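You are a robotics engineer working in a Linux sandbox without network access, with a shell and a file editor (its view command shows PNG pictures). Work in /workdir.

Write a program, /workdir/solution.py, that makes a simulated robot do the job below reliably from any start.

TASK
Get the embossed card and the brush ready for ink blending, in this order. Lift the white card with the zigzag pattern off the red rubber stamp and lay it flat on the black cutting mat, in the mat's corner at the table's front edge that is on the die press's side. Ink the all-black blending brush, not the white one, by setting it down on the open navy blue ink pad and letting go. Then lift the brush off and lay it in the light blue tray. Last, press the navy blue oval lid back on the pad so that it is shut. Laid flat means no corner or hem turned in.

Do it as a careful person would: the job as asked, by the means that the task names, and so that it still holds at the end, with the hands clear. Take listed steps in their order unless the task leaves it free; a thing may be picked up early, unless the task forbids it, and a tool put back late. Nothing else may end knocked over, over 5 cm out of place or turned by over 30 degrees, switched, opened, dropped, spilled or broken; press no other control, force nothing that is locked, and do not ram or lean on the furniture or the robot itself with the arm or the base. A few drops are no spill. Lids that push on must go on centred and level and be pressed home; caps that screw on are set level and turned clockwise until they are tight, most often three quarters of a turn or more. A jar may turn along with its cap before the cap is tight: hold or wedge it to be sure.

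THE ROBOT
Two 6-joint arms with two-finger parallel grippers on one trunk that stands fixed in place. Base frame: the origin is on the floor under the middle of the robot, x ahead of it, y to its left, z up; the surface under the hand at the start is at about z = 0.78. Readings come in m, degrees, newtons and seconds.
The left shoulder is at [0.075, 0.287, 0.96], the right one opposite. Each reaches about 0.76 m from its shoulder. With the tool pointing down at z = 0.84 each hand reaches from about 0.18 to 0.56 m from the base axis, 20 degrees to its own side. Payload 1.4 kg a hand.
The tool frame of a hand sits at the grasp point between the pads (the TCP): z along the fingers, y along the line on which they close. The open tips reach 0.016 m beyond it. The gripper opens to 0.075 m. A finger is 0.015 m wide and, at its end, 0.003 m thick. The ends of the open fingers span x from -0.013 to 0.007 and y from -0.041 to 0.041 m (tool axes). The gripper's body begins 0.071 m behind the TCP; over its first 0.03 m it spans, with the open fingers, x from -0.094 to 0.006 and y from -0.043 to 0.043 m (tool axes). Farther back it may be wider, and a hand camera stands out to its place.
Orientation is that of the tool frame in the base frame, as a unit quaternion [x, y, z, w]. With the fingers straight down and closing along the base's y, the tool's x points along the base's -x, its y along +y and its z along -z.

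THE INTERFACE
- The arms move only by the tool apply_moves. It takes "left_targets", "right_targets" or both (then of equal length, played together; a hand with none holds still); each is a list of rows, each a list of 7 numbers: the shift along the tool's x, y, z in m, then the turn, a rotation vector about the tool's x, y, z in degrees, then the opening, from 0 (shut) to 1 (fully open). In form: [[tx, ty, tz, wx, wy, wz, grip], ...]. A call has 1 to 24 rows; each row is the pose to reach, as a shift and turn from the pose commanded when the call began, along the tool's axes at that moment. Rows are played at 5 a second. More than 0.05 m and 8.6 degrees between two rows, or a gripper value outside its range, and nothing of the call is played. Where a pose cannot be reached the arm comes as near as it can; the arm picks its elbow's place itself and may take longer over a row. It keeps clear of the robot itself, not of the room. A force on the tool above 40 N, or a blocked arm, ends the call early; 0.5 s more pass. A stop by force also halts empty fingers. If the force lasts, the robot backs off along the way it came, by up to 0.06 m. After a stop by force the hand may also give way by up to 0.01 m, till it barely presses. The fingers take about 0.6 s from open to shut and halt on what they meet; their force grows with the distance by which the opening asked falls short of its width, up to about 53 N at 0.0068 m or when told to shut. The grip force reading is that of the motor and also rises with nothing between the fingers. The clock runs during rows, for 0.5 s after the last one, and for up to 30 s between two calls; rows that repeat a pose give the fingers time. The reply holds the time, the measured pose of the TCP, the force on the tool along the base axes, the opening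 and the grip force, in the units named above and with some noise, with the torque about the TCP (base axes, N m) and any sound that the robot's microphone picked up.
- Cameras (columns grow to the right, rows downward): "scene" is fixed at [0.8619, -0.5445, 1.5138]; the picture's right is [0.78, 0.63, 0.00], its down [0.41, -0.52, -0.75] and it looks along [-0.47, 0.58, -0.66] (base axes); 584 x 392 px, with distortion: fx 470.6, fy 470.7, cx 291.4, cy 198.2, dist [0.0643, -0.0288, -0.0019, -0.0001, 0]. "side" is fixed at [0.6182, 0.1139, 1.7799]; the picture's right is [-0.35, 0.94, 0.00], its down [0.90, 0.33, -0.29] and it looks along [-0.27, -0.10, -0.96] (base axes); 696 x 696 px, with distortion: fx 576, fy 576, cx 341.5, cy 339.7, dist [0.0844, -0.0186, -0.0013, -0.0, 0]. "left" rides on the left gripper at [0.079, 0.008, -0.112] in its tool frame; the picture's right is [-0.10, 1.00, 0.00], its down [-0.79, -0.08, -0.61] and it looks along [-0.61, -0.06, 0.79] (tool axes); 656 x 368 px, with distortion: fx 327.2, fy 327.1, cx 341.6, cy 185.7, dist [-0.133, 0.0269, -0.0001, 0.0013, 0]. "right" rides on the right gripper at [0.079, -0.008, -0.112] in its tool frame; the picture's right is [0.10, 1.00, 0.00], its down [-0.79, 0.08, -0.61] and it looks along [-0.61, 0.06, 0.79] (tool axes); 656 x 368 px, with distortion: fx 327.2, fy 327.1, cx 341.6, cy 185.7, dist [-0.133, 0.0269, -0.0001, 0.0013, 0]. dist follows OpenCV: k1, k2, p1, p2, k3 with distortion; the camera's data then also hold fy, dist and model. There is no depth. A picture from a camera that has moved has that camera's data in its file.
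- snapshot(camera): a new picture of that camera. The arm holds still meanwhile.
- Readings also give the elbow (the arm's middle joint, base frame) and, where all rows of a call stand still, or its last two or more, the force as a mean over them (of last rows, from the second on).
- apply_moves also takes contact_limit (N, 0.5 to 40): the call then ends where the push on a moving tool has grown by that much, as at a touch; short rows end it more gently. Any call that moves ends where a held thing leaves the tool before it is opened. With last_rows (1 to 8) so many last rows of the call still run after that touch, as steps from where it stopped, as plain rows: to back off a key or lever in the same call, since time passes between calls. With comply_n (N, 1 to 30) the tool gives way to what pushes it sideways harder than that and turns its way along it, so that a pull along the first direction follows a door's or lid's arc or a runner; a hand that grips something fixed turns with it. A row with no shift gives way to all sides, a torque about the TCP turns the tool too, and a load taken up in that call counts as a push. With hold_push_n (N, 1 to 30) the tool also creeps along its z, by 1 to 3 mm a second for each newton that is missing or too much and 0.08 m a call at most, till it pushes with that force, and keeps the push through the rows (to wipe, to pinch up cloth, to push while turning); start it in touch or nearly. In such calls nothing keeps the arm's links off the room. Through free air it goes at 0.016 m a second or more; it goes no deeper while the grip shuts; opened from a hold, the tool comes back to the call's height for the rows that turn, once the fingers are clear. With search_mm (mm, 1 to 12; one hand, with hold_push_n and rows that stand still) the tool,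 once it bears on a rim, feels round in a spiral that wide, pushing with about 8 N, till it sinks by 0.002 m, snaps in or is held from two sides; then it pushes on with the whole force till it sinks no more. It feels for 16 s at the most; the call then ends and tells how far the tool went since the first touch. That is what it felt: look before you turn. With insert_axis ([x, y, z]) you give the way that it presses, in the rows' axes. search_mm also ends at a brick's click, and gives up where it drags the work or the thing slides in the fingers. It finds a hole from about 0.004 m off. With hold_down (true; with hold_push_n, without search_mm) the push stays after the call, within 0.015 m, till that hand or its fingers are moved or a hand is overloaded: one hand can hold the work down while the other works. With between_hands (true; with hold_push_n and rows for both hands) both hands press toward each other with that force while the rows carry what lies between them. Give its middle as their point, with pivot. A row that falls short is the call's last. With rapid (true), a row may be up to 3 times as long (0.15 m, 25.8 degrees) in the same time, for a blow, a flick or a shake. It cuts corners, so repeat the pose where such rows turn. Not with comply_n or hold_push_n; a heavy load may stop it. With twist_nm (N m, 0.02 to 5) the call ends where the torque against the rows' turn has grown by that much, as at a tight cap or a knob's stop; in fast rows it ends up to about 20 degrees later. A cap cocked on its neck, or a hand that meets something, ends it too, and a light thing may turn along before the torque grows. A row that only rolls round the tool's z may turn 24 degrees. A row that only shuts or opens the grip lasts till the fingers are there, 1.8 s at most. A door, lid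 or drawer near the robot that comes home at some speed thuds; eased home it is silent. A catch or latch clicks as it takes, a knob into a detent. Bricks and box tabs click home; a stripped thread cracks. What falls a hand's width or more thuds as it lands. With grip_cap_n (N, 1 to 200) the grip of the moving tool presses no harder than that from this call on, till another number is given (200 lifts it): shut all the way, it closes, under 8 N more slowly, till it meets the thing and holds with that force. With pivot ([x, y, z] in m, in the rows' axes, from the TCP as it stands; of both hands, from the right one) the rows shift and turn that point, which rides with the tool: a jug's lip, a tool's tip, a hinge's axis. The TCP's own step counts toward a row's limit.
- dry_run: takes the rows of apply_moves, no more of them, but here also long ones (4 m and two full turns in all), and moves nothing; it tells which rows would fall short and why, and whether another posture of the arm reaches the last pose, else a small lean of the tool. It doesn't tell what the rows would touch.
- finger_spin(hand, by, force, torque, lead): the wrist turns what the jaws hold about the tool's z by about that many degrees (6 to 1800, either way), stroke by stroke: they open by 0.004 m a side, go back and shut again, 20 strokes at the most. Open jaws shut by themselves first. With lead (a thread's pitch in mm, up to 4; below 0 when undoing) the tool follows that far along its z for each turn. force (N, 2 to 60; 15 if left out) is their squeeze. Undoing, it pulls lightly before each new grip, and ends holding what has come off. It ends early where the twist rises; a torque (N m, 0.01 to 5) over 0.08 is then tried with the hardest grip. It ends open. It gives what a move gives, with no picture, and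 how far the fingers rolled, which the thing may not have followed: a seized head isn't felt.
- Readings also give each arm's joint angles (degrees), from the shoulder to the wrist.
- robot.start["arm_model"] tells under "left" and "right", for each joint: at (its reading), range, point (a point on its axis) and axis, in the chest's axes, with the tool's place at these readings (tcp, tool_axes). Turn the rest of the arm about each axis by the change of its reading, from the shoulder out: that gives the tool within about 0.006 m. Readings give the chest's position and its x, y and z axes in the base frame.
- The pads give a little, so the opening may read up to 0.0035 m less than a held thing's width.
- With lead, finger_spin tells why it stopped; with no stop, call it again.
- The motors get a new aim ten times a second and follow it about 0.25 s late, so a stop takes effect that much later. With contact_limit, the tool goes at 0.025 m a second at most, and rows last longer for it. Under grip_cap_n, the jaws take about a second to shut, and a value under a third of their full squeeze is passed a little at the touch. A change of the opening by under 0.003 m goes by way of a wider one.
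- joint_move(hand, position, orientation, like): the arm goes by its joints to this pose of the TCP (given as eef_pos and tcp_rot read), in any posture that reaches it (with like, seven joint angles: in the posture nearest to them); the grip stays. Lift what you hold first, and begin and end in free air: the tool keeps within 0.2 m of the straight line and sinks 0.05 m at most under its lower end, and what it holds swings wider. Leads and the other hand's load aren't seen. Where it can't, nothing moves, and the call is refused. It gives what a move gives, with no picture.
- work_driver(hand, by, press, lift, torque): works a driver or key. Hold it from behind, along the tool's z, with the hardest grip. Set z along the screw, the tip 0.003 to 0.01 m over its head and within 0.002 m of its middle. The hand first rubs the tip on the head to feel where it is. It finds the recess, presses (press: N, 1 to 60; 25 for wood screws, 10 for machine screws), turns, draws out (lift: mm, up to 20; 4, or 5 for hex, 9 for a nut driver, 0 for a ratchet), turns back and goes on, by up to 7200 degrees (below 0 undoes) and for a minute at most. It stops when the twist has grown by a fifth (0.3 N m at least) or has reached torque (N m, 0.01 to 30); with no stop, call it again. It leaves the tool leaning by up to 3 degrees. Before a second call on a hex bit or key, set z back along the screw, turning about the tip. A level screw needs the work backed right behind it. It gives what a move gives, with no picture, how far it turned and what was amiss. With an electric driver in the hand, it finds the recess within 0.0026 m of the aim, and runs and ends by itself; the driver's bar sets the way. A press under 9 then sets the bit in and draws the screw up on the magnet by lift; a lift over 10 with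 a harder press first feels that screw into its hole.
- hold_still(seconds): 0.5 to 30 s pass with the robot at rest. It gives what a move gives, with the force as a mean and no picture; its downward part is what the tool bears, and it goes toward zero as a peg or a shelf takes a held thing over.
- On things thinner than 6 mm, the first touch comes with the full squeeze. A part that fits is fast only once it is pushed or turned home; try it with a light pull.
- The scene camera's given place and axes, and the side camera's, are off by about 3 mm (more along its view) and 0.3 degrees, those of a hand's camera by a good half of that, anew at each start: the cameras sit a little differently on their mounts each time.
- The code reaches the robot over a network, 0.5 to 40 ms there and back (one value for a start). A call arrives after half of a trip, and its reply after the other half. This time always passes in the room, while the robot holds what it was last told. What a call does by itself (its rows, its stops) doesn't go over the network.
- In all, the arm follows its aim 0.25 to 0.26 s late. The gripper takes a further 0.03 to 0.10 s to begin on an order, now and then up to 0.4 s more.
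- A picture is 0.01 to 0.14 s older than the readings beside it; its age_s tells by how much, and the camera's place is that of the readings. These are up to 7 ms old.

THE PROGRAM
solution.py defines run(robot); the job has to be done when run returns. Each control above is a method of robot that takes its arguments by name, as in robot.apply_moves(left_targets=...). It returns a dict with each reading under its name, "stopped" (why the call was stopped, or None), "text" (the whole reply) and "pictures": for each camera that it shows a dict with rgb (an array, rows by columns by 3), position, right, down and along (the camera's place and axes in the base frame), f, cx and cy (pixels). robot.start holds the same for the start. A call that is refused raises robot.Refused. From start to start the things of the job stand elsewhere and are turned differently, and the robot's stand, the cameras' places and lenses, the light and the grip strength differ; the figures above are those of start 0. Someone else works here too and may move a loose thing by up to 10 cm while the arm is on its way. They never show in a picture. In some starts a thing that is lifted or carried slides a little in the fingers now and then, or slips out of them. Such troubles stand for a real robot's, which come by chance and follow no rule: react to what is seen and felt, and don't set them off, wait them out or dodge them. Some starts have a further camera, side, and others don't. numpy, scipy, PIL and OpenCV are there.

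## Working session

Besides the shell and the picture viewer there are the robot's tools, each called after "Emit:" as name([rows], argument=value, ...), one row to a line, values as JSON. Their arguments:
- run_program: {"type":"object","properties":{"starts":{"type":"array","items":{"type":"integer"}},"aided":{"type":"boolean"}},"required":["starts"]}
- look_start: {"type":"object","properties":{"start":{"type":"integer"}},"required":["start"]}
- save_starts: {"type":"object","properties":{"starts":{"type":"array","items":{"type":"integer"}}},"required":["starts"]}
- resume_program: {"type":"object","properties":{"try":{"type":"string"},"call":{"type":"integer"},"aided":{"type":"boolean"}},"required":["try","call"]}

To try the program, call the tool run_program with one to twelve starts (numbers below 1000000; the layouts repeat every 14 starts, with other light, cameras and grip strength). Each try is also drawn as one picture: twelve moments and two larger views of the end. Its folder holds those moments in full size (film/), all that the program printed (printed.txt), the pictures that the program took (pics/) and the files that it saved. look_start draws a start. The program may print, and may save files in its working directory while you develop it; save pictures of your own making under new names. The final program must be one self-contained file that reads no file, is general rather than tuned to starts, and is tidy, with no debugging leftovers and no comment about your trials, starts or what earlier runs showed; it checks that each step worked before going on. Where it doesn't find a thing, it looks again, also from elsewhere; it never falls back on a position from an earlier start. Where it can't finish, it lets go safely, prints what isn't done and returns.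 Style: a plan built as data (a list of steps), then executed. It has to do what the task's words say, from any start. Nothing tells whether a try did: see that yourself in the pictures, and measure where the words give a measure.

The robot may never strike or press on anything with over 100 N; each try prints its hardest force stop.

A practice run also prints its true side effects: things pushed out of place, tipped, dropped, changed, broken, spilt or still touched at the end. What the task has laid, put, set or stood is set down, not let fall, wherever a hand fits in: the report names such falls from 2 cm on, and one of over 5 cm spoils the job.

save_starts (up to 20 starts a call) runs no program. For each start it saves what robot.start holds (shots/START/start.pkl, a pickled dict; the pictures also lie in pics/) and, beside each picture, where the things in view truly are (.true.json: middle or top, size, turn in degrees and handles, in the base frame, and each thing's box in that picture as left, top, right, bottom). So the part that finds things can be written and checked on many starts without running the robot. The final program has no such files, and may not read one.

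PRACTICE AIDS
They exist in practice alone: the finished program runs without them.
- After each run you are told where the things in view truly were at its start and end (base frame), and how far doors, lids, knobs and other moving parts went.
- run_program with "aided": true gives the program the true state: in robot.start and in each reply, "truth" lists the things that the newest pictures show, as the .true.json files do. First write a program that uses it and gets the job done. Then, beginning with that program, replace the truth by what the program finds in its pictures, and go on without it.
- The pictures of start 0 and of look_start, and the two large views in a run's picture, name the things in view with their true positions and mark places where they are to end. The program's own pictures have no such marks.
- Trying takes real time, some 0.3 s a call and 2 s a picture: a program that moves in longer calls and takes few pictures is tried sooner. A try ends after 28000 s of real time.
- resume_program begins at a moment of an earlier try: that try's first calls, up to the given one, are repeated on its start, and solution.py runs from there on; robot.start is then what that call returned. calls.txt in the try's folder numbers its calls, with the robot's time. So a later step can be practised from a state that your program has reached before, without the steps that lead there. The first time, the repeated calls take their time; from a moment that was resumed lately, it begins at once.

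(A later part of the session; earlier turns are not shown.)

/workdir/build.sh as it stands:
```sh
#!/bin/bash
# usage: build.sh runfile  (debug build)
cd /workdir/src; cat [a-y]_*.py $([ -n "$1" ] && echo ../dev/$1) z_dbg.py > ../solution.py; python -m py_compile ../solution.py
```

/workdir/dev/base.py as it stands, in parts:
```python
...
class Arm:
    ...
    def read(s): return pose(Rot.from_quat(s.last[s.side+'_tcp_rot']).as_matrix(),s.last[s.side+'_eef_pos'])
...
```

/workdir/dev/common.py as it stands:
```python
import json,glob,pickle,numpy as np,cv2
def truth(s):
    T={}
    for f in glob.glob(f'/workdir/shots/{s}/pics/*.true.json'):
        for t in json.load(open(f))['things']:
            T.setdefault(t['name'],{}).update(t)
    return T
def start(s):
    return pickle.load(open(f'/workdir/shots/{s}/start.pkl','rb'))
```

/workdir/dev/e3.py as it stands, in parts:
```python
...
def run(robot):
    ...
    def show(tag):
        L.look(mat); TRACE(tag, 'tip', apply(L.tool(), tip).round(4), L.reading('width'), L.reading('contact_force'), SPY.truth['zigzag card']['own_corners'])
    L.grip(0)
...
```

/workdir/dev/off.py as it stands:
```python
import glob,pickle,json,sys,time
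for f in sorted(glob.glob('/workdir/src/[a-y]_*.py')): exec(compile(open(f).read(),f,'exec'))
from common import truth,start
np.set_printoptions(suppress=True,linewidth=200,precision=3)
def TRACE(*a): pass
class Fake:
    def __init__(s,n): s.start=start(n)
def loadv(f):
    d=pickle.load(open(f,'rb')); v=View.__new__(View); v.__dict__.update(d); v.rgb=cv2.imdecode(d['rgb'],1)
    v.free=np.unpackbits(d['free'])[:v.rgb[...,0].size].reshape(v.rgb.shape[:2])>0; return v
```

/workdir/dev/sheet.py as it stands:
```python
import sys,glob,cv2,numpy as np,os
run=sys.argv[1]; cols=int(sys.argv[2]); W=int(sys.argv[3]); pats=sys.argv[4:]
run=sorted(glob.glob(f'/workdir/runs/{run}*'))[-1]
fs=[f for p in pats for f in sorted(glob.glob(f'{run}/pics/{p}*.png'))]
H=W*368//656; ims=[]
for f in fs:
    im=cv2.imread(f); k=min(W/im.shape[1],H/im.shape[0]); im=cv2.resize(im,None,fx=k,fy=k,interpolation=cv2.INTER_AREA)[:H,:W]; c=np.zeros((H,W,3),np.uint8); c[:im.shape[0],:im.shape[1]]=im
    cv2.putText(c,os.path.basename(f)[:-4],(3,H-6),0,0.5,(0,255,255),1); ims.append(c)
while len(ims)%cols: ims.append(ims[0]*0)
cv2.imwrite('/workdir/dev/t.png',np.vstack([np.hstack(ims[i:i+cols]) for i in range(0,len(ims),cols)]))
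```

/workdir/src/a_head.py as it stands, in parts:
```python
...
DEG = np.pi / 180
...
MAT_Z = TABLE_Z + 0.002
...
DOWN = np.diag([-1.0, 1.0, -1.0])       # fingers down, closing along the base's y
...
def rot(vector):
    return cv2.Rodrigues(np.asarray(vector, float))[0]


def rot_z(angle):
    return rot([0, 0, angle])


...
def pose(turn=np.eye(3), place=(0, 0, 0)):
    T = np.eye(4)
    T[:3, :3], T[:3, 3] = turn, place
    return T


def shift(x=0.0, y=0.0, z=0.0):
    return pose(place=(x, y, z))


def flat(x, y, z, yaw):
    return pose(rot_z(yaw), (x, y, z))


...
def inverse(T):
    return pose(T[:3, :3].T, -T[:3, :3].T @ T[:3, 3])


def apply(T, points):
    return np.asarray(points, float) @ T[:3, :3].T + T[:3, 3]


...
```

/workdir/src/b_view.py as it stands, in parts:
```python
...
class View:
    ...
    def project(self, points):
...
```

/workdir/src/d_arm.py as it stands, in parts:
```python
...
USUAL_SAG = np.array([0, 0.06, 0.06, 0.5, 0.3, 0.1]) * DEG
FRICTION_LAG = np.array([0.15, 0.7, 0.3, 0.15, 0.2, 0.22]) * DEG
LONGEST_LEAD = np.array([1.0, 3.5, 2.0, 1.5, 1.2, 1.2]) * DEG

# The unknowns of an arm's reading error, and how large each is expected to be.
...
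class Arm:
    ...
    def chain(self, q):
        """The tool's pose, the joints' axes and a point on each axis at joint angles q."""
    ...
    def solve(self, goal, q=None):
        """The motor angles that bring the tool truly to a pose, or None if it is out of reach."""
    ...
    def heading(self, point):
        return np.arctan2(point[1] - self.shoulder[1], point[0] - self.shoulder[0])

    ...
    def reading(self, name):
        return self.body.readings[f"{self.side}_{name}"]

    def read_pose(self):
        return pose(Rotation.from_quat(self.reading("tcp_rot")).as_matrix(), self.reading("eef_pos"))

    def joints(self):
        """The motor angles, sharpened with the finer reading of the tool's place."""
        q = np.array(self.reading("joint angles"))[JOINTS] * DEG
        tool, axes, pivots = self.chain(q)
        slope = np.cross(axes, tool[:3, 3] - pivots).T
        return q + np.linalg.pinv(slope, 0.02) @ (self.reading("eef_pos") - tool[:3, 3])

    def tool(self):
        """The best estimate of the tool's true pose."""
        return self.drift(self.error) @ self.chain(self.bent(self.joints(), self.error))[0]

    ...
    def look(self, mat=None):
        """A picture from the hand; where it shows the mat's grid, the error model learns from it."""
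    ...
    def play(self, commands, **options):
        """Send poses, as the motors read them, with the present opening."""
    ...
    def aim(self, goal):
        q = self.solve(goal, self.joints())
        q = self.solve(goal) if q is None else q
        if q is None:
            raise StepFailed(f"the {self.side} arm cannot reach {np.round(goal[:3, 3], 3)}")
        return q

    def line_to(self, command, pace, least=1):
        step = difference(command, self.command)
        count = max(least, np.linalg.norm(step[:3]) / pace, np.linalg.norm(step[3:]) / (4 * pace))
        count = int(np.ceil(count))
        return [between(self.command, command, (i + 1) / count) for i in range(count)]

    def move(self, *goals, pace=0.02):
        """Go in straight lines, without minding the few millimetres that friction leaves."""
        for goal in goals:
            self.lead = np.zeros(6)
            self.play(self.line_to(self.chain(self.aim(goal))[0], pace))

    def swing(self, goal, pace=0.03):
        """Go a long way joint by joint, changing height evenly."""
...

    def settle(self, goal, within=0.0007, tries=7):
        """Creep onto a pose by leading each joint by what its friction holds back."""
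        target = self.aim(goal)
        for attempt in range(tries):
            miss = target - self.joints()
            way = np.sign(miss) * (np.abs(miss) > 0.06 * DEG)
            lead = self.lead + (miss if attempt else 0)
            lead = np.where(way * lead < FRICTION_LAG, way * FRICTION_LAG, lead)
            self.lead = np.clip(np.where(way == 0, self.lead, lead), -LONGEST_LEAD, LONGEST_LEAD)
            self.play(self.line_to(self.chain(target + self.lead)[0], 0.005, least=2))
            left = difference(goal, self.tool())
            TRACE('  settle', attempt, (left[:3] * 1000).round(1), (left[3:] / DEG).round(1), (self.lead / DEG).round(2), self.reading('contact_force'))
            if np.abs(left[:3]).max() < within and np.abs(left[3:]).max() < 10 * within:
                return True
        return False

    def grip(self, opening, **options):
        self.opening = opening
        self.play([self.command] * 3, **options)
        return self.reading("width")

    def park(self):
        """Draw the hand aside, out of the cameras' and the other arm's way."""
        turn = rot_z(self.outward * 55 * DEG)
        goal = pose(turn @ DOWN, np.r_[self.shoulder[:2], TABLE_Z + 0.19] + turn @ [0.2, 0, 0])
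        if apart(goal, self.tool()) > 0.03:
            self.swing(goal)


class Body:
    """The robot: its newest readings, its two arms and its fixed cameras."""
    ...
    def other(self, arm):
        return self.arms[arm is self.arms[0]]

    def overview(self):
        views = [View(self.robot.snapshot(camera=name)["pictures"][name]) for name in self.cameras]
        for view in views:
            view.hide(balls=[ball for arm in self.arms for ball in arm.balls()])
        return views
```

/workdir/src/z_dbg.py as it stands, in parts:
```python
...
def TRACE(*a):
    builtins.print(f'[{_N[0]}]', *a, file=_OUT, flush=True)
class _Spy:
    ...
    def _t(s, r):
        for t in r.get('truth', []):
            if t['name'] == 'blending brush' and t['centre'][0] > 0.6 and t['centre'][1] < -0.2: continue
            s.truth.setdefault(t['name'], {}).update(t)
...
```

Emit:
run_program(starts=[3], aided=true)

```text
start 3: the program ran to its end; ended at 510 s after 433 calls; force stops 0; side effects: none; picture: runs/010_start3/film.png
truly, at the start (base frame, m): zigzag card middle [0.742, 0.069, 0.789], its own corners [[0.654, 0.069, 0.789], [0.72, -0.016, 0.788], [0.831, 0.07, 0.789], [0.764, 0.155, 0.789]], 100% lying open; near left corner of the cutting mat top [0.555, 0.105, 0.782], turned -90.0 degrees; blending brush middle [0.289, 0.082, 0.792], turned 49.0 degrees; ink pad middle [0.385, -0.067, 0.787], turned -98.0 degrees; powder tray top [0.29, -0.309, 0.783], turned 79.0 degrees; ink pad lid middle [0.26, -0.1, 0.786], turned -90.0 degrees; powder tray middle [0.29, -0.309, 0.791], turned 79.0 degrees; heat tool switch middle [0.517, -0.178, 0.838], slid to 0.0 (shut 0.0, open 0.01); heat tool middle [0.546, -0.122, 0.808], turned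 62.0 degrees; heat tool stand middle [0.543, -0.129, 0.793], turned to -0.0 degrees (shut 0.0, open 80.0); clear press plate middle [0.485, 0.318, 0.781], turned -88.0 degrees; opal powder jar middle [0.675, -0.218, 0.799], turned -152.0 degrees; heatproof tile middle [0.508, -0.505, 0.783], turned -90.0 degrees
truly, at the end (base frame, m): zigzag card middle [0.742, 0.069, 0.789], its own corners [[0.654, 0.069, 0.789], [0.72, -0.016, 0.788], [0.831, 0.07, 0.789], [0.764, 0.155, 0.789]], 100% lying open; near left corner of the cutting mat top [0.555, 0.105, 0.782], turned -90.0 degrees; blending brush middle [0.289, 0.082, 0.792], turned 49.0 degrees; ink pad middle [0.385, -0.067, 0.787], turned -98.0 degrees; powder tray top [0.29, -0.309, 0.783], turned 79.0 degrees; clear press plate middle [0.485, 0.318, 0.781], turned -88.0 degrees; powder tray middle [0.29, -0.309, 0.791], turned 79.0 degrees; heat tool middle [0.546, -0.122, 0.808], turned 62.0 degrees; heat tool stand middle [0.543, -0.129, 0.793], turned to -0.0 degrees (shut 0.0, open 80.0); rubber background stamp middle [0.727, 0.122, 0.785], turned -83.0 degrees; ink pad lid middle [0.26, -0.1, 0.786], turned -90.0 degrees; die storage board middle [0.672, 0.312, 0.781], turned -92.0 degrees; lattice cover die middle [0.674, 0.312, 0.782], turned -94.0 degrees; heat tool switch middle [0.517, -0.178, 0.838], slid to 0.0 (shut 0.0, open 0.01); cutting mat middle [0.706, -0.102, 0.781], turned -90.0 degrees; card offcut middle [0.54, 0.448, 0.78], its own corners [[0.491, 0.448, 0.78], [0.497, 0.425, 0.78], [0.589, 0.448, 0.78], [0.583, 0.471, 0.78]], 100% lying open
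truly, parts that move: heat tool switch slides from 0 (shut) to 10 (open) mm: 0 at the start, 0 to 0 on the way, 0 at the end; heat tool stand turns from 0 (shut) to 80 (open) degrees: -0 at the start, -0 to -0 on the way, -0 at the end
```

```bash
cd /workdir; cat runs/010*/out.txt
```

```text
[433] 0 xy [1.2 1.1 0.6 1.2 0.9 0.8 0.9 1. ] z [0.9 1.3 1.2 0.7 1.  1.1 1.2 0.8] ang [0.3 0.3 0.2 0.3 0.2 0.3 0.2 0.3] under 3.2 n [6, 4, 1, 7, 2, 4, 3, 2, 9, 0, 9, 1]
[433] 1 xy [1.3 1.4 0.8 0.8 0.6 0.6 0.9 1.2] z [1.1 1.8 1.5 1.4 1.6 1.5 2.2 1.6] ang [0.3 0.4 0.3 0.3 0.2 0.2 0.3 0.3] under 4.6 n [0, 9, 0, 2, 1, 2, 9, 6, 4, 1, 3, 9]
[433] 2 xy [1.6 1.6 1.1 0.7 0.6 0.7 0.8 0.7] z [0.7 1.3 1.  0.8 0.6 0.7 0.7 0.8] ang [0.4 0.4 0.5 0.5 0.5 0.5 0.5 0.5] under 2.3 n [3, 3, 6, 4, 1, 9, 0, 3, 3, 3, 2, 3]
[433] 3 xy [1.9 1.4 1.1 1.2 1.2 1.1 0.8 1. ] z [1.5 2.  1.1 2.1 0.9 2.  0.9 1.2] ang [0.4 0.4 0.4 0.4 0.4 0.4 0.4 0.5] under 4.8 n [0, 0, 3, 9, 9, 1, 6, 2, 9, 9, 9, 1]
```

```bash
cd /workdir; python - <<'EOF'
s=open('src/d_arm.py').read()
a=s.index('    def settle('); b=s.index('    def grip(')
s=s[:a]+'''    def settle(self, goal, within=0.0007, tries=8):
        """Creep onto a pose: lead each joint by its friction, then trim away what is left."""
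        target = self.aim(goal)
        way = np.clip((target - self.joints()) / (0.4 * DEG), -1, 1)
        self.lead = way * FRICTION_LAG + (1 - np.abs(way)) * self.lead
        command, trim = self.chain(target + self.lead)[0], np.zeros(3)
        for _ in range(tries):
            self.play(self.line_to(shift(*trim) @ command, 0.005, least=2))
            miss = (goal - self.tool())[:3, 3]
            if np.hypot(*miss[:2]) < within and abs(miss[2]) < 1.4 * within:
                break
            trim = np.clip(trim + miss * [0.65, 0.65, 1.0], -0.007, 0.007)
        TRACE('  settle', _, goal[:3, 3].round(4), (miss * 1000).round(1), (trim * 1000).round(1), self.reading('contact_force'))
        return miss

'''+s[b:]
s=s.replace("LONGEST_LEAD = np.array([1.0, 3.5, 2.0, 1.5, 1.2, 1.2]) * DEG\n","")
s=s.replace("FRICTION_LAG = np.array([0.15, 0.7, 0.3, 0.15, 0.2, 0.22])","FRICTION_LAG = np.array([0.18, 0.7, 0.3, 0.18, 0.27, 0.27])")
open('src/d_arm.py','w').write(s)
s=open('src/z_dbg.py').read()
s=s.replace("if t['name'] == 'blending brush' and t['centre'][0] > 0.6 and t['centre'][1] < -0.2: continue","""if t['name'] == 'ink pad lid' and abs(t['size'][0] - 0.098) > 0.003: continue
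            if t['name'] in ('blending brush', 'ink pad', 'ink pad lid') and np.hypot(*t['centre'][:2]) > 0.66: continue
            if t['name'] == 'powder tray' and 'top' in t: continue""")
open('src/z_dbg.py','w').write(s)
EOF
cat > dev/e5.py <<'EOF'
def slanted(heading, slope, roll):
    return rot_z(heading) @ rot([0, slope - np.pi / 2, 0]) @ DOWN @ rot_z(roll)
def tr(name):
    t = SPY.truth[name]; TRACE('truth', name, t['centre'], t['yaw'], t['tilt'], t['foot_top_z']); return flat(*t['centre'][:2], t['foot_top_z'][0], t['yaw'] * DEG)
def viewpoint(arm, spot, turn, z):
    cam = turn @ [0.079, 0, -0.112]; way = turn @ [-0.45, 0, 0.89]
    k = (spot[2] - z - cam[2]) / way[2]
    return pose(turn, spot - cam - k * way)
def calibrate(arm, mat):
    spot = apply(mat, [-0.235 + 0.07, arm.outward * (0.311 - 0.08), 0])
    for slope, roll in ((85, 0), (80, -60), (65, 0), (80, 60), (55, 80)):
        g = viewpoint(arm, spot, slanted(arm.heading(spot), slope * DEG, roll * DEG * arm.outward), 0.895)
        if arm.solve(g) is None: TRACE('no', g[:3, 3]); continue
        arm.swing(g); arm.look(mat)
def choose(arms, src, dsts, hold, leans=(0, 15, -15, 28, -28)):
    best = None
    for lean in leans:
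        for arm in arms:
            for flip in (0, np.pi):
                G = pose(rot_z(flip) @ rot([0, lean * DEG, 0]) @ DOWN, hold)
                for d in dsts:
                    qs = [arm.solve(shift(z=h) @ T @ G) for T in (src, d) for h in (0, 0.07)]
                    if all(q is not None for q in qs):
                        c = abs(lean) / 10 + abs(qs[0][5]) + abs(qs[2][5]) - min(q[2] for q in qs)
                        if best is None or c < best[0]: best = c, arm, G, d, lean
    TRACE('choice', best[1].side, best[4]); return best[1:4]
def run(robot):
    body = Body(robot); L, R = body.arms
    mat = flat(0.706, -0.102, MAT_Z, 0)
    R.park(); L.park(); body.overview()
    for a in (R, L): calibrate(a, mat); a.park()
    def transfer(name, dsts, hold, opening, src=None, **opt):
        src = tr(name) if src is None else src
        arm, G, d = choose(body.arms, src, dsts, hold)
        body.other(arm).park()
        arm.opening = 0.075
        arm.swing(shift(z=0.07) @ src @ G); arm.look()
        arm.opening = opening
        arm.settle(shift(z=0.03) @ src @ G, tries=2); arm.look()
        arm.settle(shift(z=0.014) @ src @ G, tries=4); arm.look()
        arm.settle(src @ G, tries=4); arm.look()
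        TRACE('width', arm.grip(0, **opt), arm.reading('finger_force')); arm.look(); tr(name)
        arm.move(shift(z=0.04) @ src @ G, pace=0.01); arm.look(); tr(name)
        arm.swing(shift(z=0.04) @ d @ G); arm.look(); tr(name)
        arm.settle(shift(z=0.012) @ d @ G); arm.look(); now = tr(name)
        fix = (arm.tool() @ inverse(G) - now)[:2, 3]; TRACE('fix', fix)
        d = shift(*fix) @ d
        arm.settle(shift(z=0.010) @ d @ G); arm.look(); tr(name)
        arm.settle(d @ G, tries=3); arm.look(); tr(name)
        arm.grip(opening); arm.look(); tr(name)
        arm.settle(shift(z=0.02) @ d @ G, tries=1)
        arm.opening = 0.075
        arm.move(shift(z=0.07) @ d @ G); arm.look(); tr(name)
        return arm, d, G
    pad = tr('ink pad'); b = tr('blending brush'); b[2, 3] = 0.78
    arm, _, _ = transfer('blending brush', [pad @ flat(0, 0, 0.014, a) @ shift(-0.039) for a in (0, np.pi)], (0.015, 0, 0.022), 0.04, src=b)
    arm.park(); body.overview()
    tray = tr('powder tray'); b = tr('blending brush'); b[2, 3] = SPY.truth['blending brush']['centre'][2] - 0.012
    b = b @ pose(rot([0, -SPY.truth['blending brush']['tilt'] * DEG, 0]))
    arm, _, _ = transfer('blending brush', [tray @ flat(0, 0, 0.003, a * DEG) for a in (25, -25, 155, -155)], (0.015, 0, 0.026), 0.04, src=b)
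    pad = tr('ink pad')
    arm, d, G = transfer('ink pad lid', [pad @ flat(0, 0, 0.007, a) for a in (0, np.pi)], (0, 0, 0.019), 0.075, grip_cap_n=25)
    arm.grip(0); arm.settle(shift(z=0.014) @ d @ G, tries=2)
    for f in (8, 15, 25):
        arm.play([arm.command] * 12, hold_push_n=f); arm.look(); tr('ink pad lid'); TRACE(arm.reading('contact_force'))
    arm.command = arm.read_pose(); arm.move(shift(z=0.09) @ d @ G); arm.look(); tr('ink pad lid'); tr('ink pad'); arm.park(); body.overview()
EOF
./build.sh e5.py
```

```text
(no output)
```

Emit:
run_program(starts=[3], aided=true)

```text
start 3: the program crashed; ended at 183 s after 145 calls; force stops 0; side effects: none; picture: runs/011_start3/film.png
truly, at the start (base frame, m): zigzag card middle [0.742, 0.069, 0.789], its own corners [[0.654, 0.069, 0.789], [0.72, -0.016, 0.788], [0.831, 0.07, 0.789], [0.764, 0.155, 0.789]], 100% lying open; near left corner of the cutting mat top [0.555, 0.105, 0.782], turned -90.0 degrees; blending brush middle [0.289, 0.082, 0.792], turned 49.0 degrees; ink pad middle [0.385, -0.067, 0.787], turned -98.0 degrees; powder tray top [0.29, -0.309, 0.783], turned 79.0 degrees; ink pad lid middle [0.26, -0.1, 0.786], turned -90.0 degrees; powder tray middle [0.29, -0.309, 0.791], turned 79.0 degrees; heat tool switch middle [0.517, -0.178, 0.838], slid to 0.0 (shut 0.0, open 0.01); heat tool middle [0.546, -0.122, 0.808], turned 62.0 degrees; heat tool stand middle [0.543, -0.129, 0.793], turned to -0.0 degrees (shut 0.0, open 80.0); clear press plate middle [0.485, 0.318, 0.781], turned -88.0 degrees; opal powder jar middle [0.675, -0.218, 0.799], turned -152.0 degrees; heatproof tile middle [0.508, -0.505, 0.783], turned -90.0 degrees
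truly, at the end (base frame, m): zigzag card middle [0.742, 0.069, 0.789], its own corners [[0.654, 0.069, 0.789], [0.72, -0.016, 0.788], [0.831, 0.07, 0.789], [0.764, 0.155, 0.789]], 100% lying open; near left corner of the cutting mat top [0.555, 0.105, 0.782], turned -90.0 degrees; blending brush middle [0.288, -0.31, 0.796], turned 54.0 degrees; ink pad middle [0.387, -0.068, 0.787], turned -99.0 degrees; powder tray top [0.29, -0.309, 0.783], turned 79.0 degrees; ink pad lid middle [0.387, -0.068, 0.792], turned -100.0 degrees; heat tool switch middle [0.517, -0.178, 0.838], slid to 0.0 (shut 0.0, open 0.01); heat tool middle [0.546, -0.122, 0.808], turned 62.0 degrees; heat tool stand middle [0.543, -0.129, 0.793], turned to -0.0 degrees (shut 0.0, open 80.0); powder tray middle [0.29, -0.309, 0.791], turned 79.0 degrees; opal powder jar middle [0.675, -0.218, 0.799], turned -152.0 degrees; graph paper middle [0.702, -0.128, 0.783], its own corners [[0.63, 0.024, 0.783], [0.574, -0.237, 0.783], [0.774, -0.28, 0.783], [0.83, -0.019, 0.783]], 100% lying open; cutting mat middle [0.706, -0.102, 0.781], turned -90.0 degrees; clear press plate middle [0.485, 0.318, 0.781], turned -88.0 degrees; rubber background stamp middle [0.727, 0.122, 0.785], turned -83.0 degrees; card offcut middle [0.54, 0.448, 0.78], its own corners [[0.491, 0.448, 0.78], [0.497, 0.425, 0.78], [0.589, 0.448, 0.78], [0.583, 0.471, 0.78]], 100% lying open
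truly, parts that move: heat tool switch slides from 0 (shut) to 10 (open) mm: 0 at the start, 0 to 0 on the way, 0 at the end; heat tool stand turns from 0 (shut) to 80 (open) degrees: -0 at the start, -0 to -0 on the way, -0 at the end; die press crank turns from 0 (shut) to 1432 (open) degrees: 0 at the start, 0 to 0 on the way, 0 at the end; press bed slides from 0 (shut) to 270 (open) mm: 0 at the start, 0 to 0 on the way, 0 at the end
Traceback (most recent call last):
  File "solution.py", line 627, in run
    _run(SPY)
    ~~~~^^^^^
  File "solution.py", line 577, in run
    arm.command = arm.read_pose(); arm.move(shift(z=0.09) @ d @ G); arm.look(); tr('ink pad lid'); tr('ink pad'); arm.park(); body.overview()
                                                                                                                  ~~~~~~~~^^
  File "solution.py", line 486, in park
    self.swing(goal)
    ~~~~~~~~~~^^^^^^
  File "solution.py", line 459, in swing
    self.play(commands + [path[-1]] * 2)
    ~~~~~~~~~^^^^^^^^^^^^^^^^^^^^^^^^^^^
  File "solution.py", line 420, in play
    reply = self.body.note(self.body.robot.apply_moves(**{f"{self.side}_targets": rows},
                           ~~~~~~~~~~~~~~~~~~~~~~~~~~~^^^^^^^^^^^^^^^^^^^^^^^^^^^^^^^^^^
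  File "solution.py", line 597, in g
    r = f(**k); _N[0] += 1; s._t(r)
Refused: row 1 steps farther than a row can; nothing moved
```

```bash
cd /workdir; cat runs/011*/out.txt | grep -v "look.*\]$" | cut -c1-220
```

```text
[27] truth ink pad [0.385, -0.067, 0.787] -98.0 0 [0.78, 0.794]
[27] truth blending brush [0.289, 0.082, 0.792] 49.0 0 [0.779, 0.805]
[27] choice right 0
[32]   settle 1 [0.2988 0.0933 0.832 ] [0.7 0.8 1.9] [0.4 1.5 2.6] [-3.5, -6.0, 0.5]
[34]   settle 0 [0.2988 0.0933 0.816 ] [ 0.1 -0.1 -0.5] [0. 0. 0.] [0.3, 0.4, 1.5]
[39]   settle 3 [0.2988 0.0933 0.802 ] [0.6 0.5 1.3] [0.9 0.3 3.2] [-1.2, -2.7, -0.3]
[41] width 0.0058 60.0
[42] truth blending brush [0.295, 0.078, 0.792] 49.0 0 [0.779, 0.806]
[44] truth blending brush [0.294, 0.077, 0.825] 49.0 1 [0.811, 0.838]
[46] truth blending brush [0.379, -0.103, 0.846] 82.0 1 [0.831, 0.86]
[49]   settle 2 [ 0.3817 -0.0908  0.828 ] [0.4 0.5 0.5] [2.2 0.9 4.9] [-3.3, -1.7, -1.4]
[50] truth blending brush [0.38, -0.105, 0.822] 83.0 1 [0.809, 0.836]
[50] fix [-0.001  -0.0013]
[51]   settle 0 [ 0.3807 -0.092   0.826 ] [0.3 0.2 0.8] [0. 0. 0.] [3.9, 3.2, -0.6]
[52] truth blending brush [0.379, -0.107, 0.819] 83.0 1 [0.806, 0.833]
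[55]   settle 2 [ 0.3807 -0.092   0.816 ] [1.3 0.7 1.3] [2.3 0.7 4.6] [-2.7, -1.4, -0.6]
[56] truth blending brush [0.379, -0.107, 0.81] 83.0 1 [0.796, 0.823]
[58] truth blending brush [0.378, -0.109, 0.802] 83.0 9 [0.777, 0.827]
[59]   settle 0 [ 0.3807 -0.092   0.836 ] [-0.2  0.2  1.6] [-0.1  0.1  1.6] [-0.1, -0.4, -1.8]
[61] truth blending brush [0.378, -0.109, 0.802] 83.0 9 [0.777, 0.827]
[64] truth powder tray [0.29, -0.309, 0.791] 79.0 0 [0.78, 0.802]
[64] truth blending brush [0.378, -0.109, 0.802] 83.0 9 [0.777, 0.827]
[64] choice right 0
[69]   settle 1 [ 0.3793 -0.0983  0.848 ] [1.5 1.2 2. ] [2.  1.3 4.2] [-3.6, -1.7, 0.3]
[72]   settle 1 [ 0.3793 -0.0983  0.832 ] [ 0.3 -0.2  0.7] [-0.4  0.4  0.6] [2.0, -0.3, 1.5]
[74]   settle 0 [ 0.3793 -0.0983  0.818 ] [0.2 0.2 0.3] [0. 0. 0.] [-0.2, 0.1, 2.0]
[76] width 0.0058 60.0
[77] truth blending brush [0.379, -0.109, 0.802] 83.0 9 [0.776, 0.827]
[79] truth blending brush [0.377, -0.111, 0.834] 83.0 9 [0.809, 0.859]
[81] truth blending brush [0.296, -0.304, 0.834] 55.0 4 [0.819, 0.848]
[85]   settle 3 [ 0.2988 -0.2969  0.821 ] [-0.  -0.5 -0.5] [ 4.1 -0.8  5.3] [-2.7, 0.2, -0.5]
[86] truth blending brush [0.297, -0.305, 0.807] 55.0 4 [0.793, 0.822]
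[86] fix [-0.0072 -0.0035]
[87]   settle 0 [ 0.2916 -0.3003  0.819 ] [-0.4  0.  -0.2] [0. 0. 0.] [5.5, 0.8, -2.1]
[88] truth blending brush [0.289, -0.31, 0.804] 54.0 4 [0.79, 0.819]
[91]   settle 2 [ 0.2916 -0.3003  0.809 ] [ 1.1  0.6 -0.9] [ 2.2  1.1 -3.2] [-4.0, 0.8, 8.1]
[92] truth blending brush [0.288, -0.31, 0.796] 55.0 3 [0.782, 0.811]
[94] truth blending brush [0.288, -0.31, 0.796] 54.0 0 [0.783, 0.809]
[95]   settle 0 [ 0.2916 -0.3003  0.829 ] [-0.3 -0.   0. ] [0. 0. 0.] [0.8, -0.1, -2.5]
[97] truth blending brush [0.288, -0.31, 0.796] 54.0 0 [0.783, 0.809]
[97] truth ink pad [0.385, -0.067, 0.787] -98.0 0 [0.78, 0.794]
[97] truth ink pad lid [0.26, -0.1, 0.786] -90.0 0 [0.78, 0.792]
[97] choice right 0
[100]   settle 0 [ 0.26  -0.1    0.829] [0.4 0.4 0.7] [0. 0. 0.] [0.1, 0.1, 1.5]
[105]   settle 3 [ 0.26  -0.1    0.813] [1.2 0.8 0.7] [1.6 2.7 4.3] [-1.5, -2.0, -0.3]
[110]   settle 3 [ 0.26  -0.1    0.799] [1.3 1.2 0.4] [2.1 2.8 4.5] [-1.3, -1.4, 0.3]
[112] width 0.0672 20.4
[113] truth ink pad lid [0.26, -0.1, 0.786] -90.0 0 [0.78, 0.792]
[115] truth ink pad lid [0.26, -0.1, 0.822] -90.0 0 [0.816, 0.828]
[117] truth ink pad lid [0.386, -0.06, 0.835] -102.0 1 [0.828, 0.842]
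[121]   settle 3 [ 0.385 -0.067  0.818] [ 0.3  0.2 -0.1] [2.1 0.3 4.4] [-4.4, -3.2, -0.2]
[122] truth ink pad lid [0.386, -0.062, 0.806] -102.0 0 [0.799, 0.812]
[122] fix [-0.0014 -0.0053]
[125]   settle 2 [ 0.3836 -0.0723  0.816 ] [ 0.3  0.4 -0.4] [0.8 1.9 4.5] [-0.5, 0.5, -1.8]
[126] truth ink pad lid [0.385, -0.068, 0.803] -102.0 0 [0.797, 0.809]
[128]   settle 1 [ 0.3836 -0.0723  0.806 ] [-0.  -0.  -0.8] [-0. -0. -1.] [-1.3, -0.7, 2.1]
[129] truth ink pad lid [0.385, -0.068, 0.795] -102.0 1 [0.788, 0.802]
[131] truth ink pad lid [0.385, -0.068, 0.795] -102.0 1 [0.788, 0.802]
[132]   settle 0 [ 0.3836 -0.0723  0.826 ] [-0.5  1.   1.8] [-0.3  0.7  1.8] [-0.2, 0.6, -1.9]
[134] truth ink pad lid [0.385, -0.068, 0.795] -102.0 1 [0.788, 0.802]
[136]   settle 0 [ 0.3836 -0.0723  0.82  ] [-0.1 -0.3 -0. ] [0. 0. 0.] [0.7, -0.3, 1.7]
[138] truth ink pad lid [0.386, -0.068, 0.793] -100.0 0 [0.787, 0.799]
[138] [-0.8, 0.1, 9.1]
[139] REPLY 177.9 ['heard: snap']
[140] truth ink pad lid [0.386, -0.068, 0.792] -100.0 0 [0.786, 0.798]
[140] [-1.6, -0.3, 15.4]
[142] truth ink pad lid [0.387, -0.068, 0.792] -100.0 0 [0.786, 0.798]
[142] [-5.6, -2.4, 25.2]
[144] truth ink pad lid [0.387, -0.068, 0.792] -100.0 0 [0.786, 0.798]
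[144] truth ink pad [0.387, -0.068, 0.787] -99.0 0 [0.78, 0.794]
[144] Traceback (most recent call last):
  File "solution.py", line 627, in run
    _run(SPY)
    ~~~~^^^^^
  File "solution.py", line 577, in run
    arm.command = arm.read_pose(); arm.move(shift(z=0.09) @ d @ G); arm.look(); tr('ink pad lid'); tr('ink pad'); arm.park(); body.overview()
                                                                                                                  ~~~~~~~~^^
  File "solution.py", line 486, in park
    self.swing(goal)
    ~~~~~~~~~~^^^^^^
  File "solution.py", line 459, in swing
    self.play(commands + [path[-1]] * 2)
    ~~~~~~~~~^^^^^^^^^^^^^^^^^^^^^^^^^^^
  File "solution.py", line 420, in play
    reply = self.body.note(self.body.robot.apply_moves(**{f"{self.side}_targets": rows},
                           ~~~~~~~~~~~~~~~~~~~~~~~~~~~^^^^^^^^^^^^^^^^^^^^^^^^^^^^^^^^^^
                                                       **options))
                                                       ^^^^^^^^^^
  File "solution.py", line 597, in g
    r = f(**k); _N[0] += 1; s._t(r)
           ~~~~~~~~~~~~^^
Refused: row 1 steps farther than a row can; nothing moved
```

```bash
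cd /workdir; head -12 runs/011*/out.txt | cut -c1-220; python dev/sheet.py 011 3 520 00[5-9]_r 01?_r 029 033 040 042 052 058 061
```

```text
[6] look right [ 0.4928 -0.3257  0.9005] grid [-0.3  5.1  2.8] [ 0.61  2.1  -3.56] off [-0.  -0.2  0.1  2.4 -0.2  3.5] mnt [-0.  -0.  -0.5]
[8] look right [ 0.5032 -0.2953  0.8899] grid [ 0.   0.9 -0.5] [-0.15  0.08  0.4 ] off [-0.2 -0.4 -0.   3.1 -0.1  3. ] mnt [ 1.9 -0.9 -0.1]
[10] look right [ 0.4304 -0.3246  0.8928] grid [ 0.4  0.6 -0.3] [ 0.19 -0.09 -0.24] off [-0.  -0.5  0.1  3.  -0.1  3.4] mnt [ 2.  -0.8 -0.3]
[12] look right [ 0.499  -0.3628  0.897 ] grid [-0.   0.1  0.1] [ 0.02  0.05 -0.04] off [-0.  -0.6  0.1  3.1 -0.1  3.5] mnt [ 2.1 -0.7 -0.3]
[14] look right [ 0.4481 -0.3748  0.8924] grid [-0.4  0.1 -0.5] [0.06 0.09 0.01] off [ 0.  -0.5  0.1  3.  -0.2  3.5] mnt [ 1.6 -0.8 -0.3]
[17] look left [0.4993 0.1494 0.9018] grid [3.  2.7 3.2] [-1.01 -2.49 -1.09] off [ 0.  -0.2 -0.  -2.2 -0.3 -1.1] mnt [-0.  -0.  -0.3]
[19] look left [0.493  0.1118 0.8896] grid [ 0.3 -0.5  0.1] [-0.02  0.05 -0.01] off [-0.  -0.3 -0.2 -1.7 -0.3 -1.1] mnt [ 1.6 -0.3 -0.1]
[21] look left [0.4366 0.1674 0.8915] grid [-0.3  0.4 -0.1] [ 0.1  -0.11 -0.18] off [-0.1 -0.4 -0.  -1.9 -0.3 -1.4] mnt [ 1.7 -0.6 -0.3]
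[23] look left [0.5146 0.1748 0.8978] grid [0.  0.2 0. ] [-0.05 -0.01 -0.03] off [-0.2 -0.4 -0.  -2.  -0.4 -1.5] mnt [ 2.2 -0.6 -0.3]
[25] look left [0.4746 0.2036 0.8929] grid [ 0.7 -0.5  0.1] [-0.04 -0.04 -0.05] off [-0.2 -0.5 -0.2 -1.7 -0.4 -1.5] mnt [ 2.1 -0.3 -0.1]
[27] truth ink pad [0.385, -0.067, 0.787] -98.0 0 [0.78, 0.794]
[27] truth blending brush [0.289, 0.082, 0.792] 49.0 0 [0.779, 0.805]
```

View /workdir/dev/t.png

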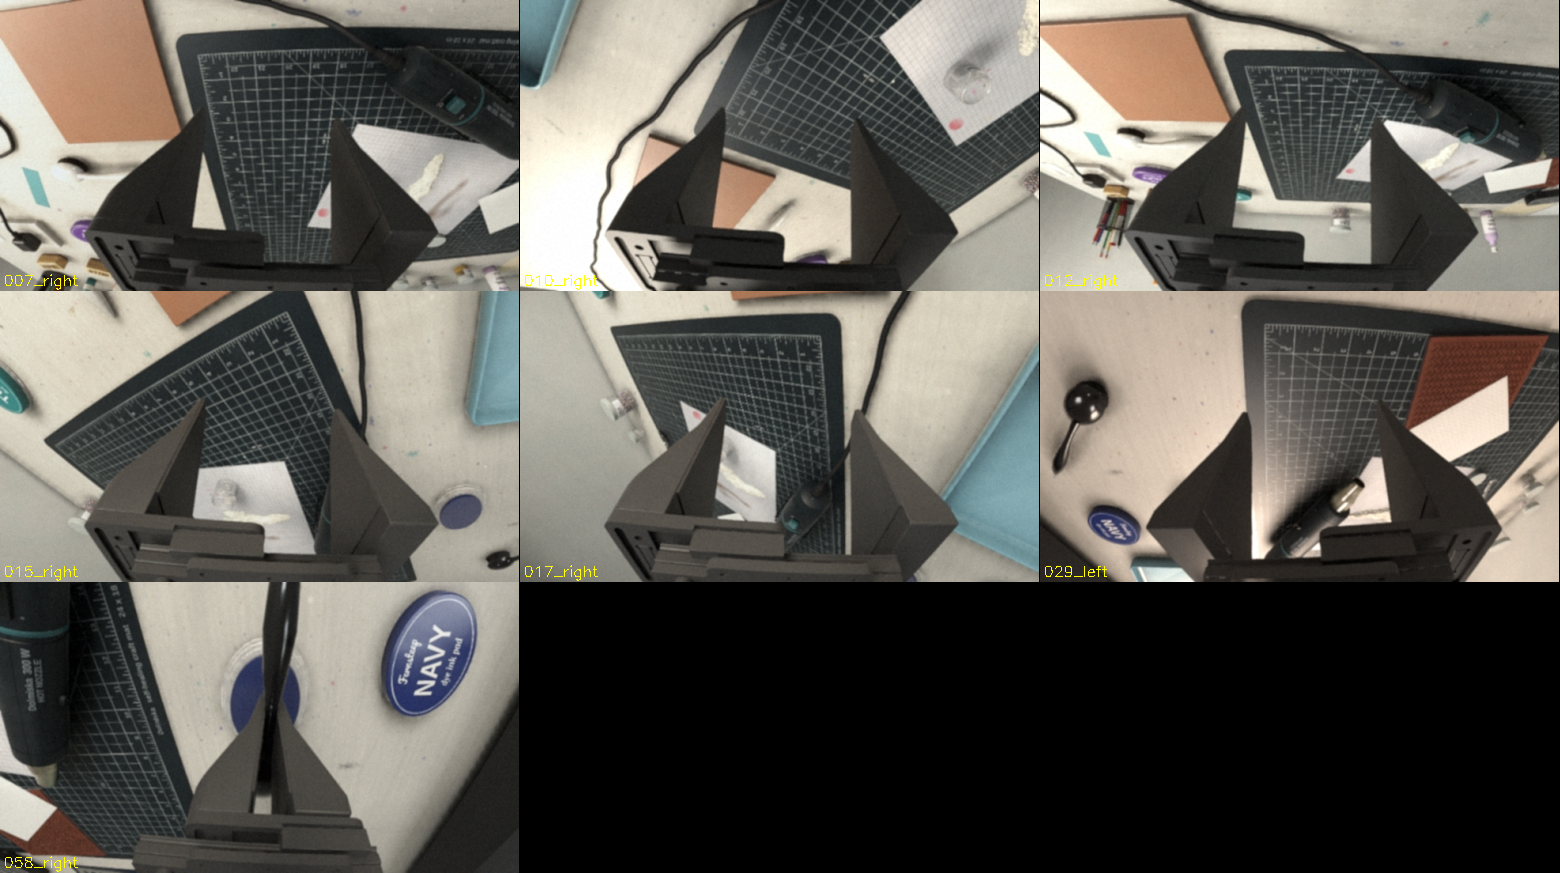

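```bash
cd /workdir/dev; cat > vs.py <<'EOF'
# vs.py RUN cols width [t] patterns : sheet of saved views, t = overlay truth
from off import *
import os
def outline(t):
    if 'own_corners' in t: return np.array(t['own_corners'])
    T=flat(*t['centre'][:2],t['foot_top_z'][1],t['yaw']*DEG); a,b=np.array(t['size'][:2])/2
    if 'ink pad' in t['name']:
        k=np.linspace(0,2*np.pi,40); return apply(T,np.c_[a*np.cos(k),b*np.sin(k),0*k])
    if 'brush' in t['name']: T[2,3]=t['centre'][2]+0.003
    return apply(T,[[-a,-b,0],[a,-b,0],[a,b,0],[-a,b,0]])
def draw(im,v,P,col):
    P=np.concatenate([np.linspace(P[i],P[(i+1)%len(P)],6) for i in range(len(P))])
    if (apply(inverse(v.pose),P)[:,2]>0.02).all(): cv2.polylines(im,[(v.project(P)*16).astype(np.int32)],True,col,1,cv2.LINE_AA,4)
def sheet(ims,cols,W,names=None,H=None):
    H=H or W*368//656; out=[]
    for i,im in enumerate(ims):
        k=min(W/im.shape[1],H/im.shape[0]); im=cv2.resize(im,None,fx=k,fy=k,interpolation=cv2.INTER_AREA if k<1 else cv2.INTER_LINEAR)[:H,:W]; c=np.zeros((H,W,3),np.uint8); c[:im.shape[0],:im.shape[1]]=im
        if names: cv2.putText(c,str(names[i]),(3,H-6),0,0.45,(255,255,0),1)
        out.append(c)
    while len(out)%cols: out.append(out[0]*0)
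    cv2.imwrite('/workdir/dev/t.png',np.vstack([np.hstack(out[i:i+cols]) for i in range(0,len(out),cols)])[...,::-1])
if __name__=='__main__':
    run=sorted(glob.glob(f'/workdir/runs/{sys.argv[1]}*'))[0]; pats=sys.argv[4:]; ims=[]; names=[]
    for f in [f for p in pats if p!='t' for f in sorted(glob.glob(f'{run}/v{p}*.pkl'))]:
        v=loadv(f); im=v.rgb.copy()
        if 't' in pats:
            for n in ('ink pad','ink pad lid','blending brush','powder tray','zigzag card'):
                if n in v.truth: draw(im,v,outline(v.truth[n]),(0,255,0))
        ims.append(im); names.append(os.path.basename(f)[:-4])
    sheet(ims,int(sys.argv[2]),int(sys.argv[3]),names)
EOF
ls ../runs/011*/v* | xargs -n1 basename | tr '\n' ' '; python vs.py 011 3 656 t 030 035 042 059 061 067 099 106 113 122 131 144
```

```text
v004_scene.pkl v004_side.pkl v006_right.pkl v008_right.pkl v010_right.pkl v012_right.pkl v014_right.pkl v017_left.pkl v019_left.pkl v021_left.pkl v023_left.pkl v025_left.pkl v030_right.pkl v033_right.pkl v035_right.pkl v040_right.pkl v042_right.pkl v044_right.pkl v046_right.pkl v050_right.pkl v052_right.pkl v056_right.pkl v058_right.pkl v061_right.pkl v064_scene.pkl v064_side.pkl v067_right.pkl v070_right.pkl v073_right.pkl v075_right.pkl v077_right.pkl v079_right.pkl v081_right.pkl v086_right.pkl v088_right.pkl v092_right.pkl v094_right.pkl v097_right.pkl v099_right.pkl v101_right.pkl v106_right.pkl v111_right.pkl v113_right.pkl v115_right.pkl v117_right.pkl v122_right.pkl v126_right.pkl v129_right.pkl v131_right.pkl v134_right.pkl v138_right.pkl v140_right.pkl v142_right.pkl v144_right.pkl 
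```

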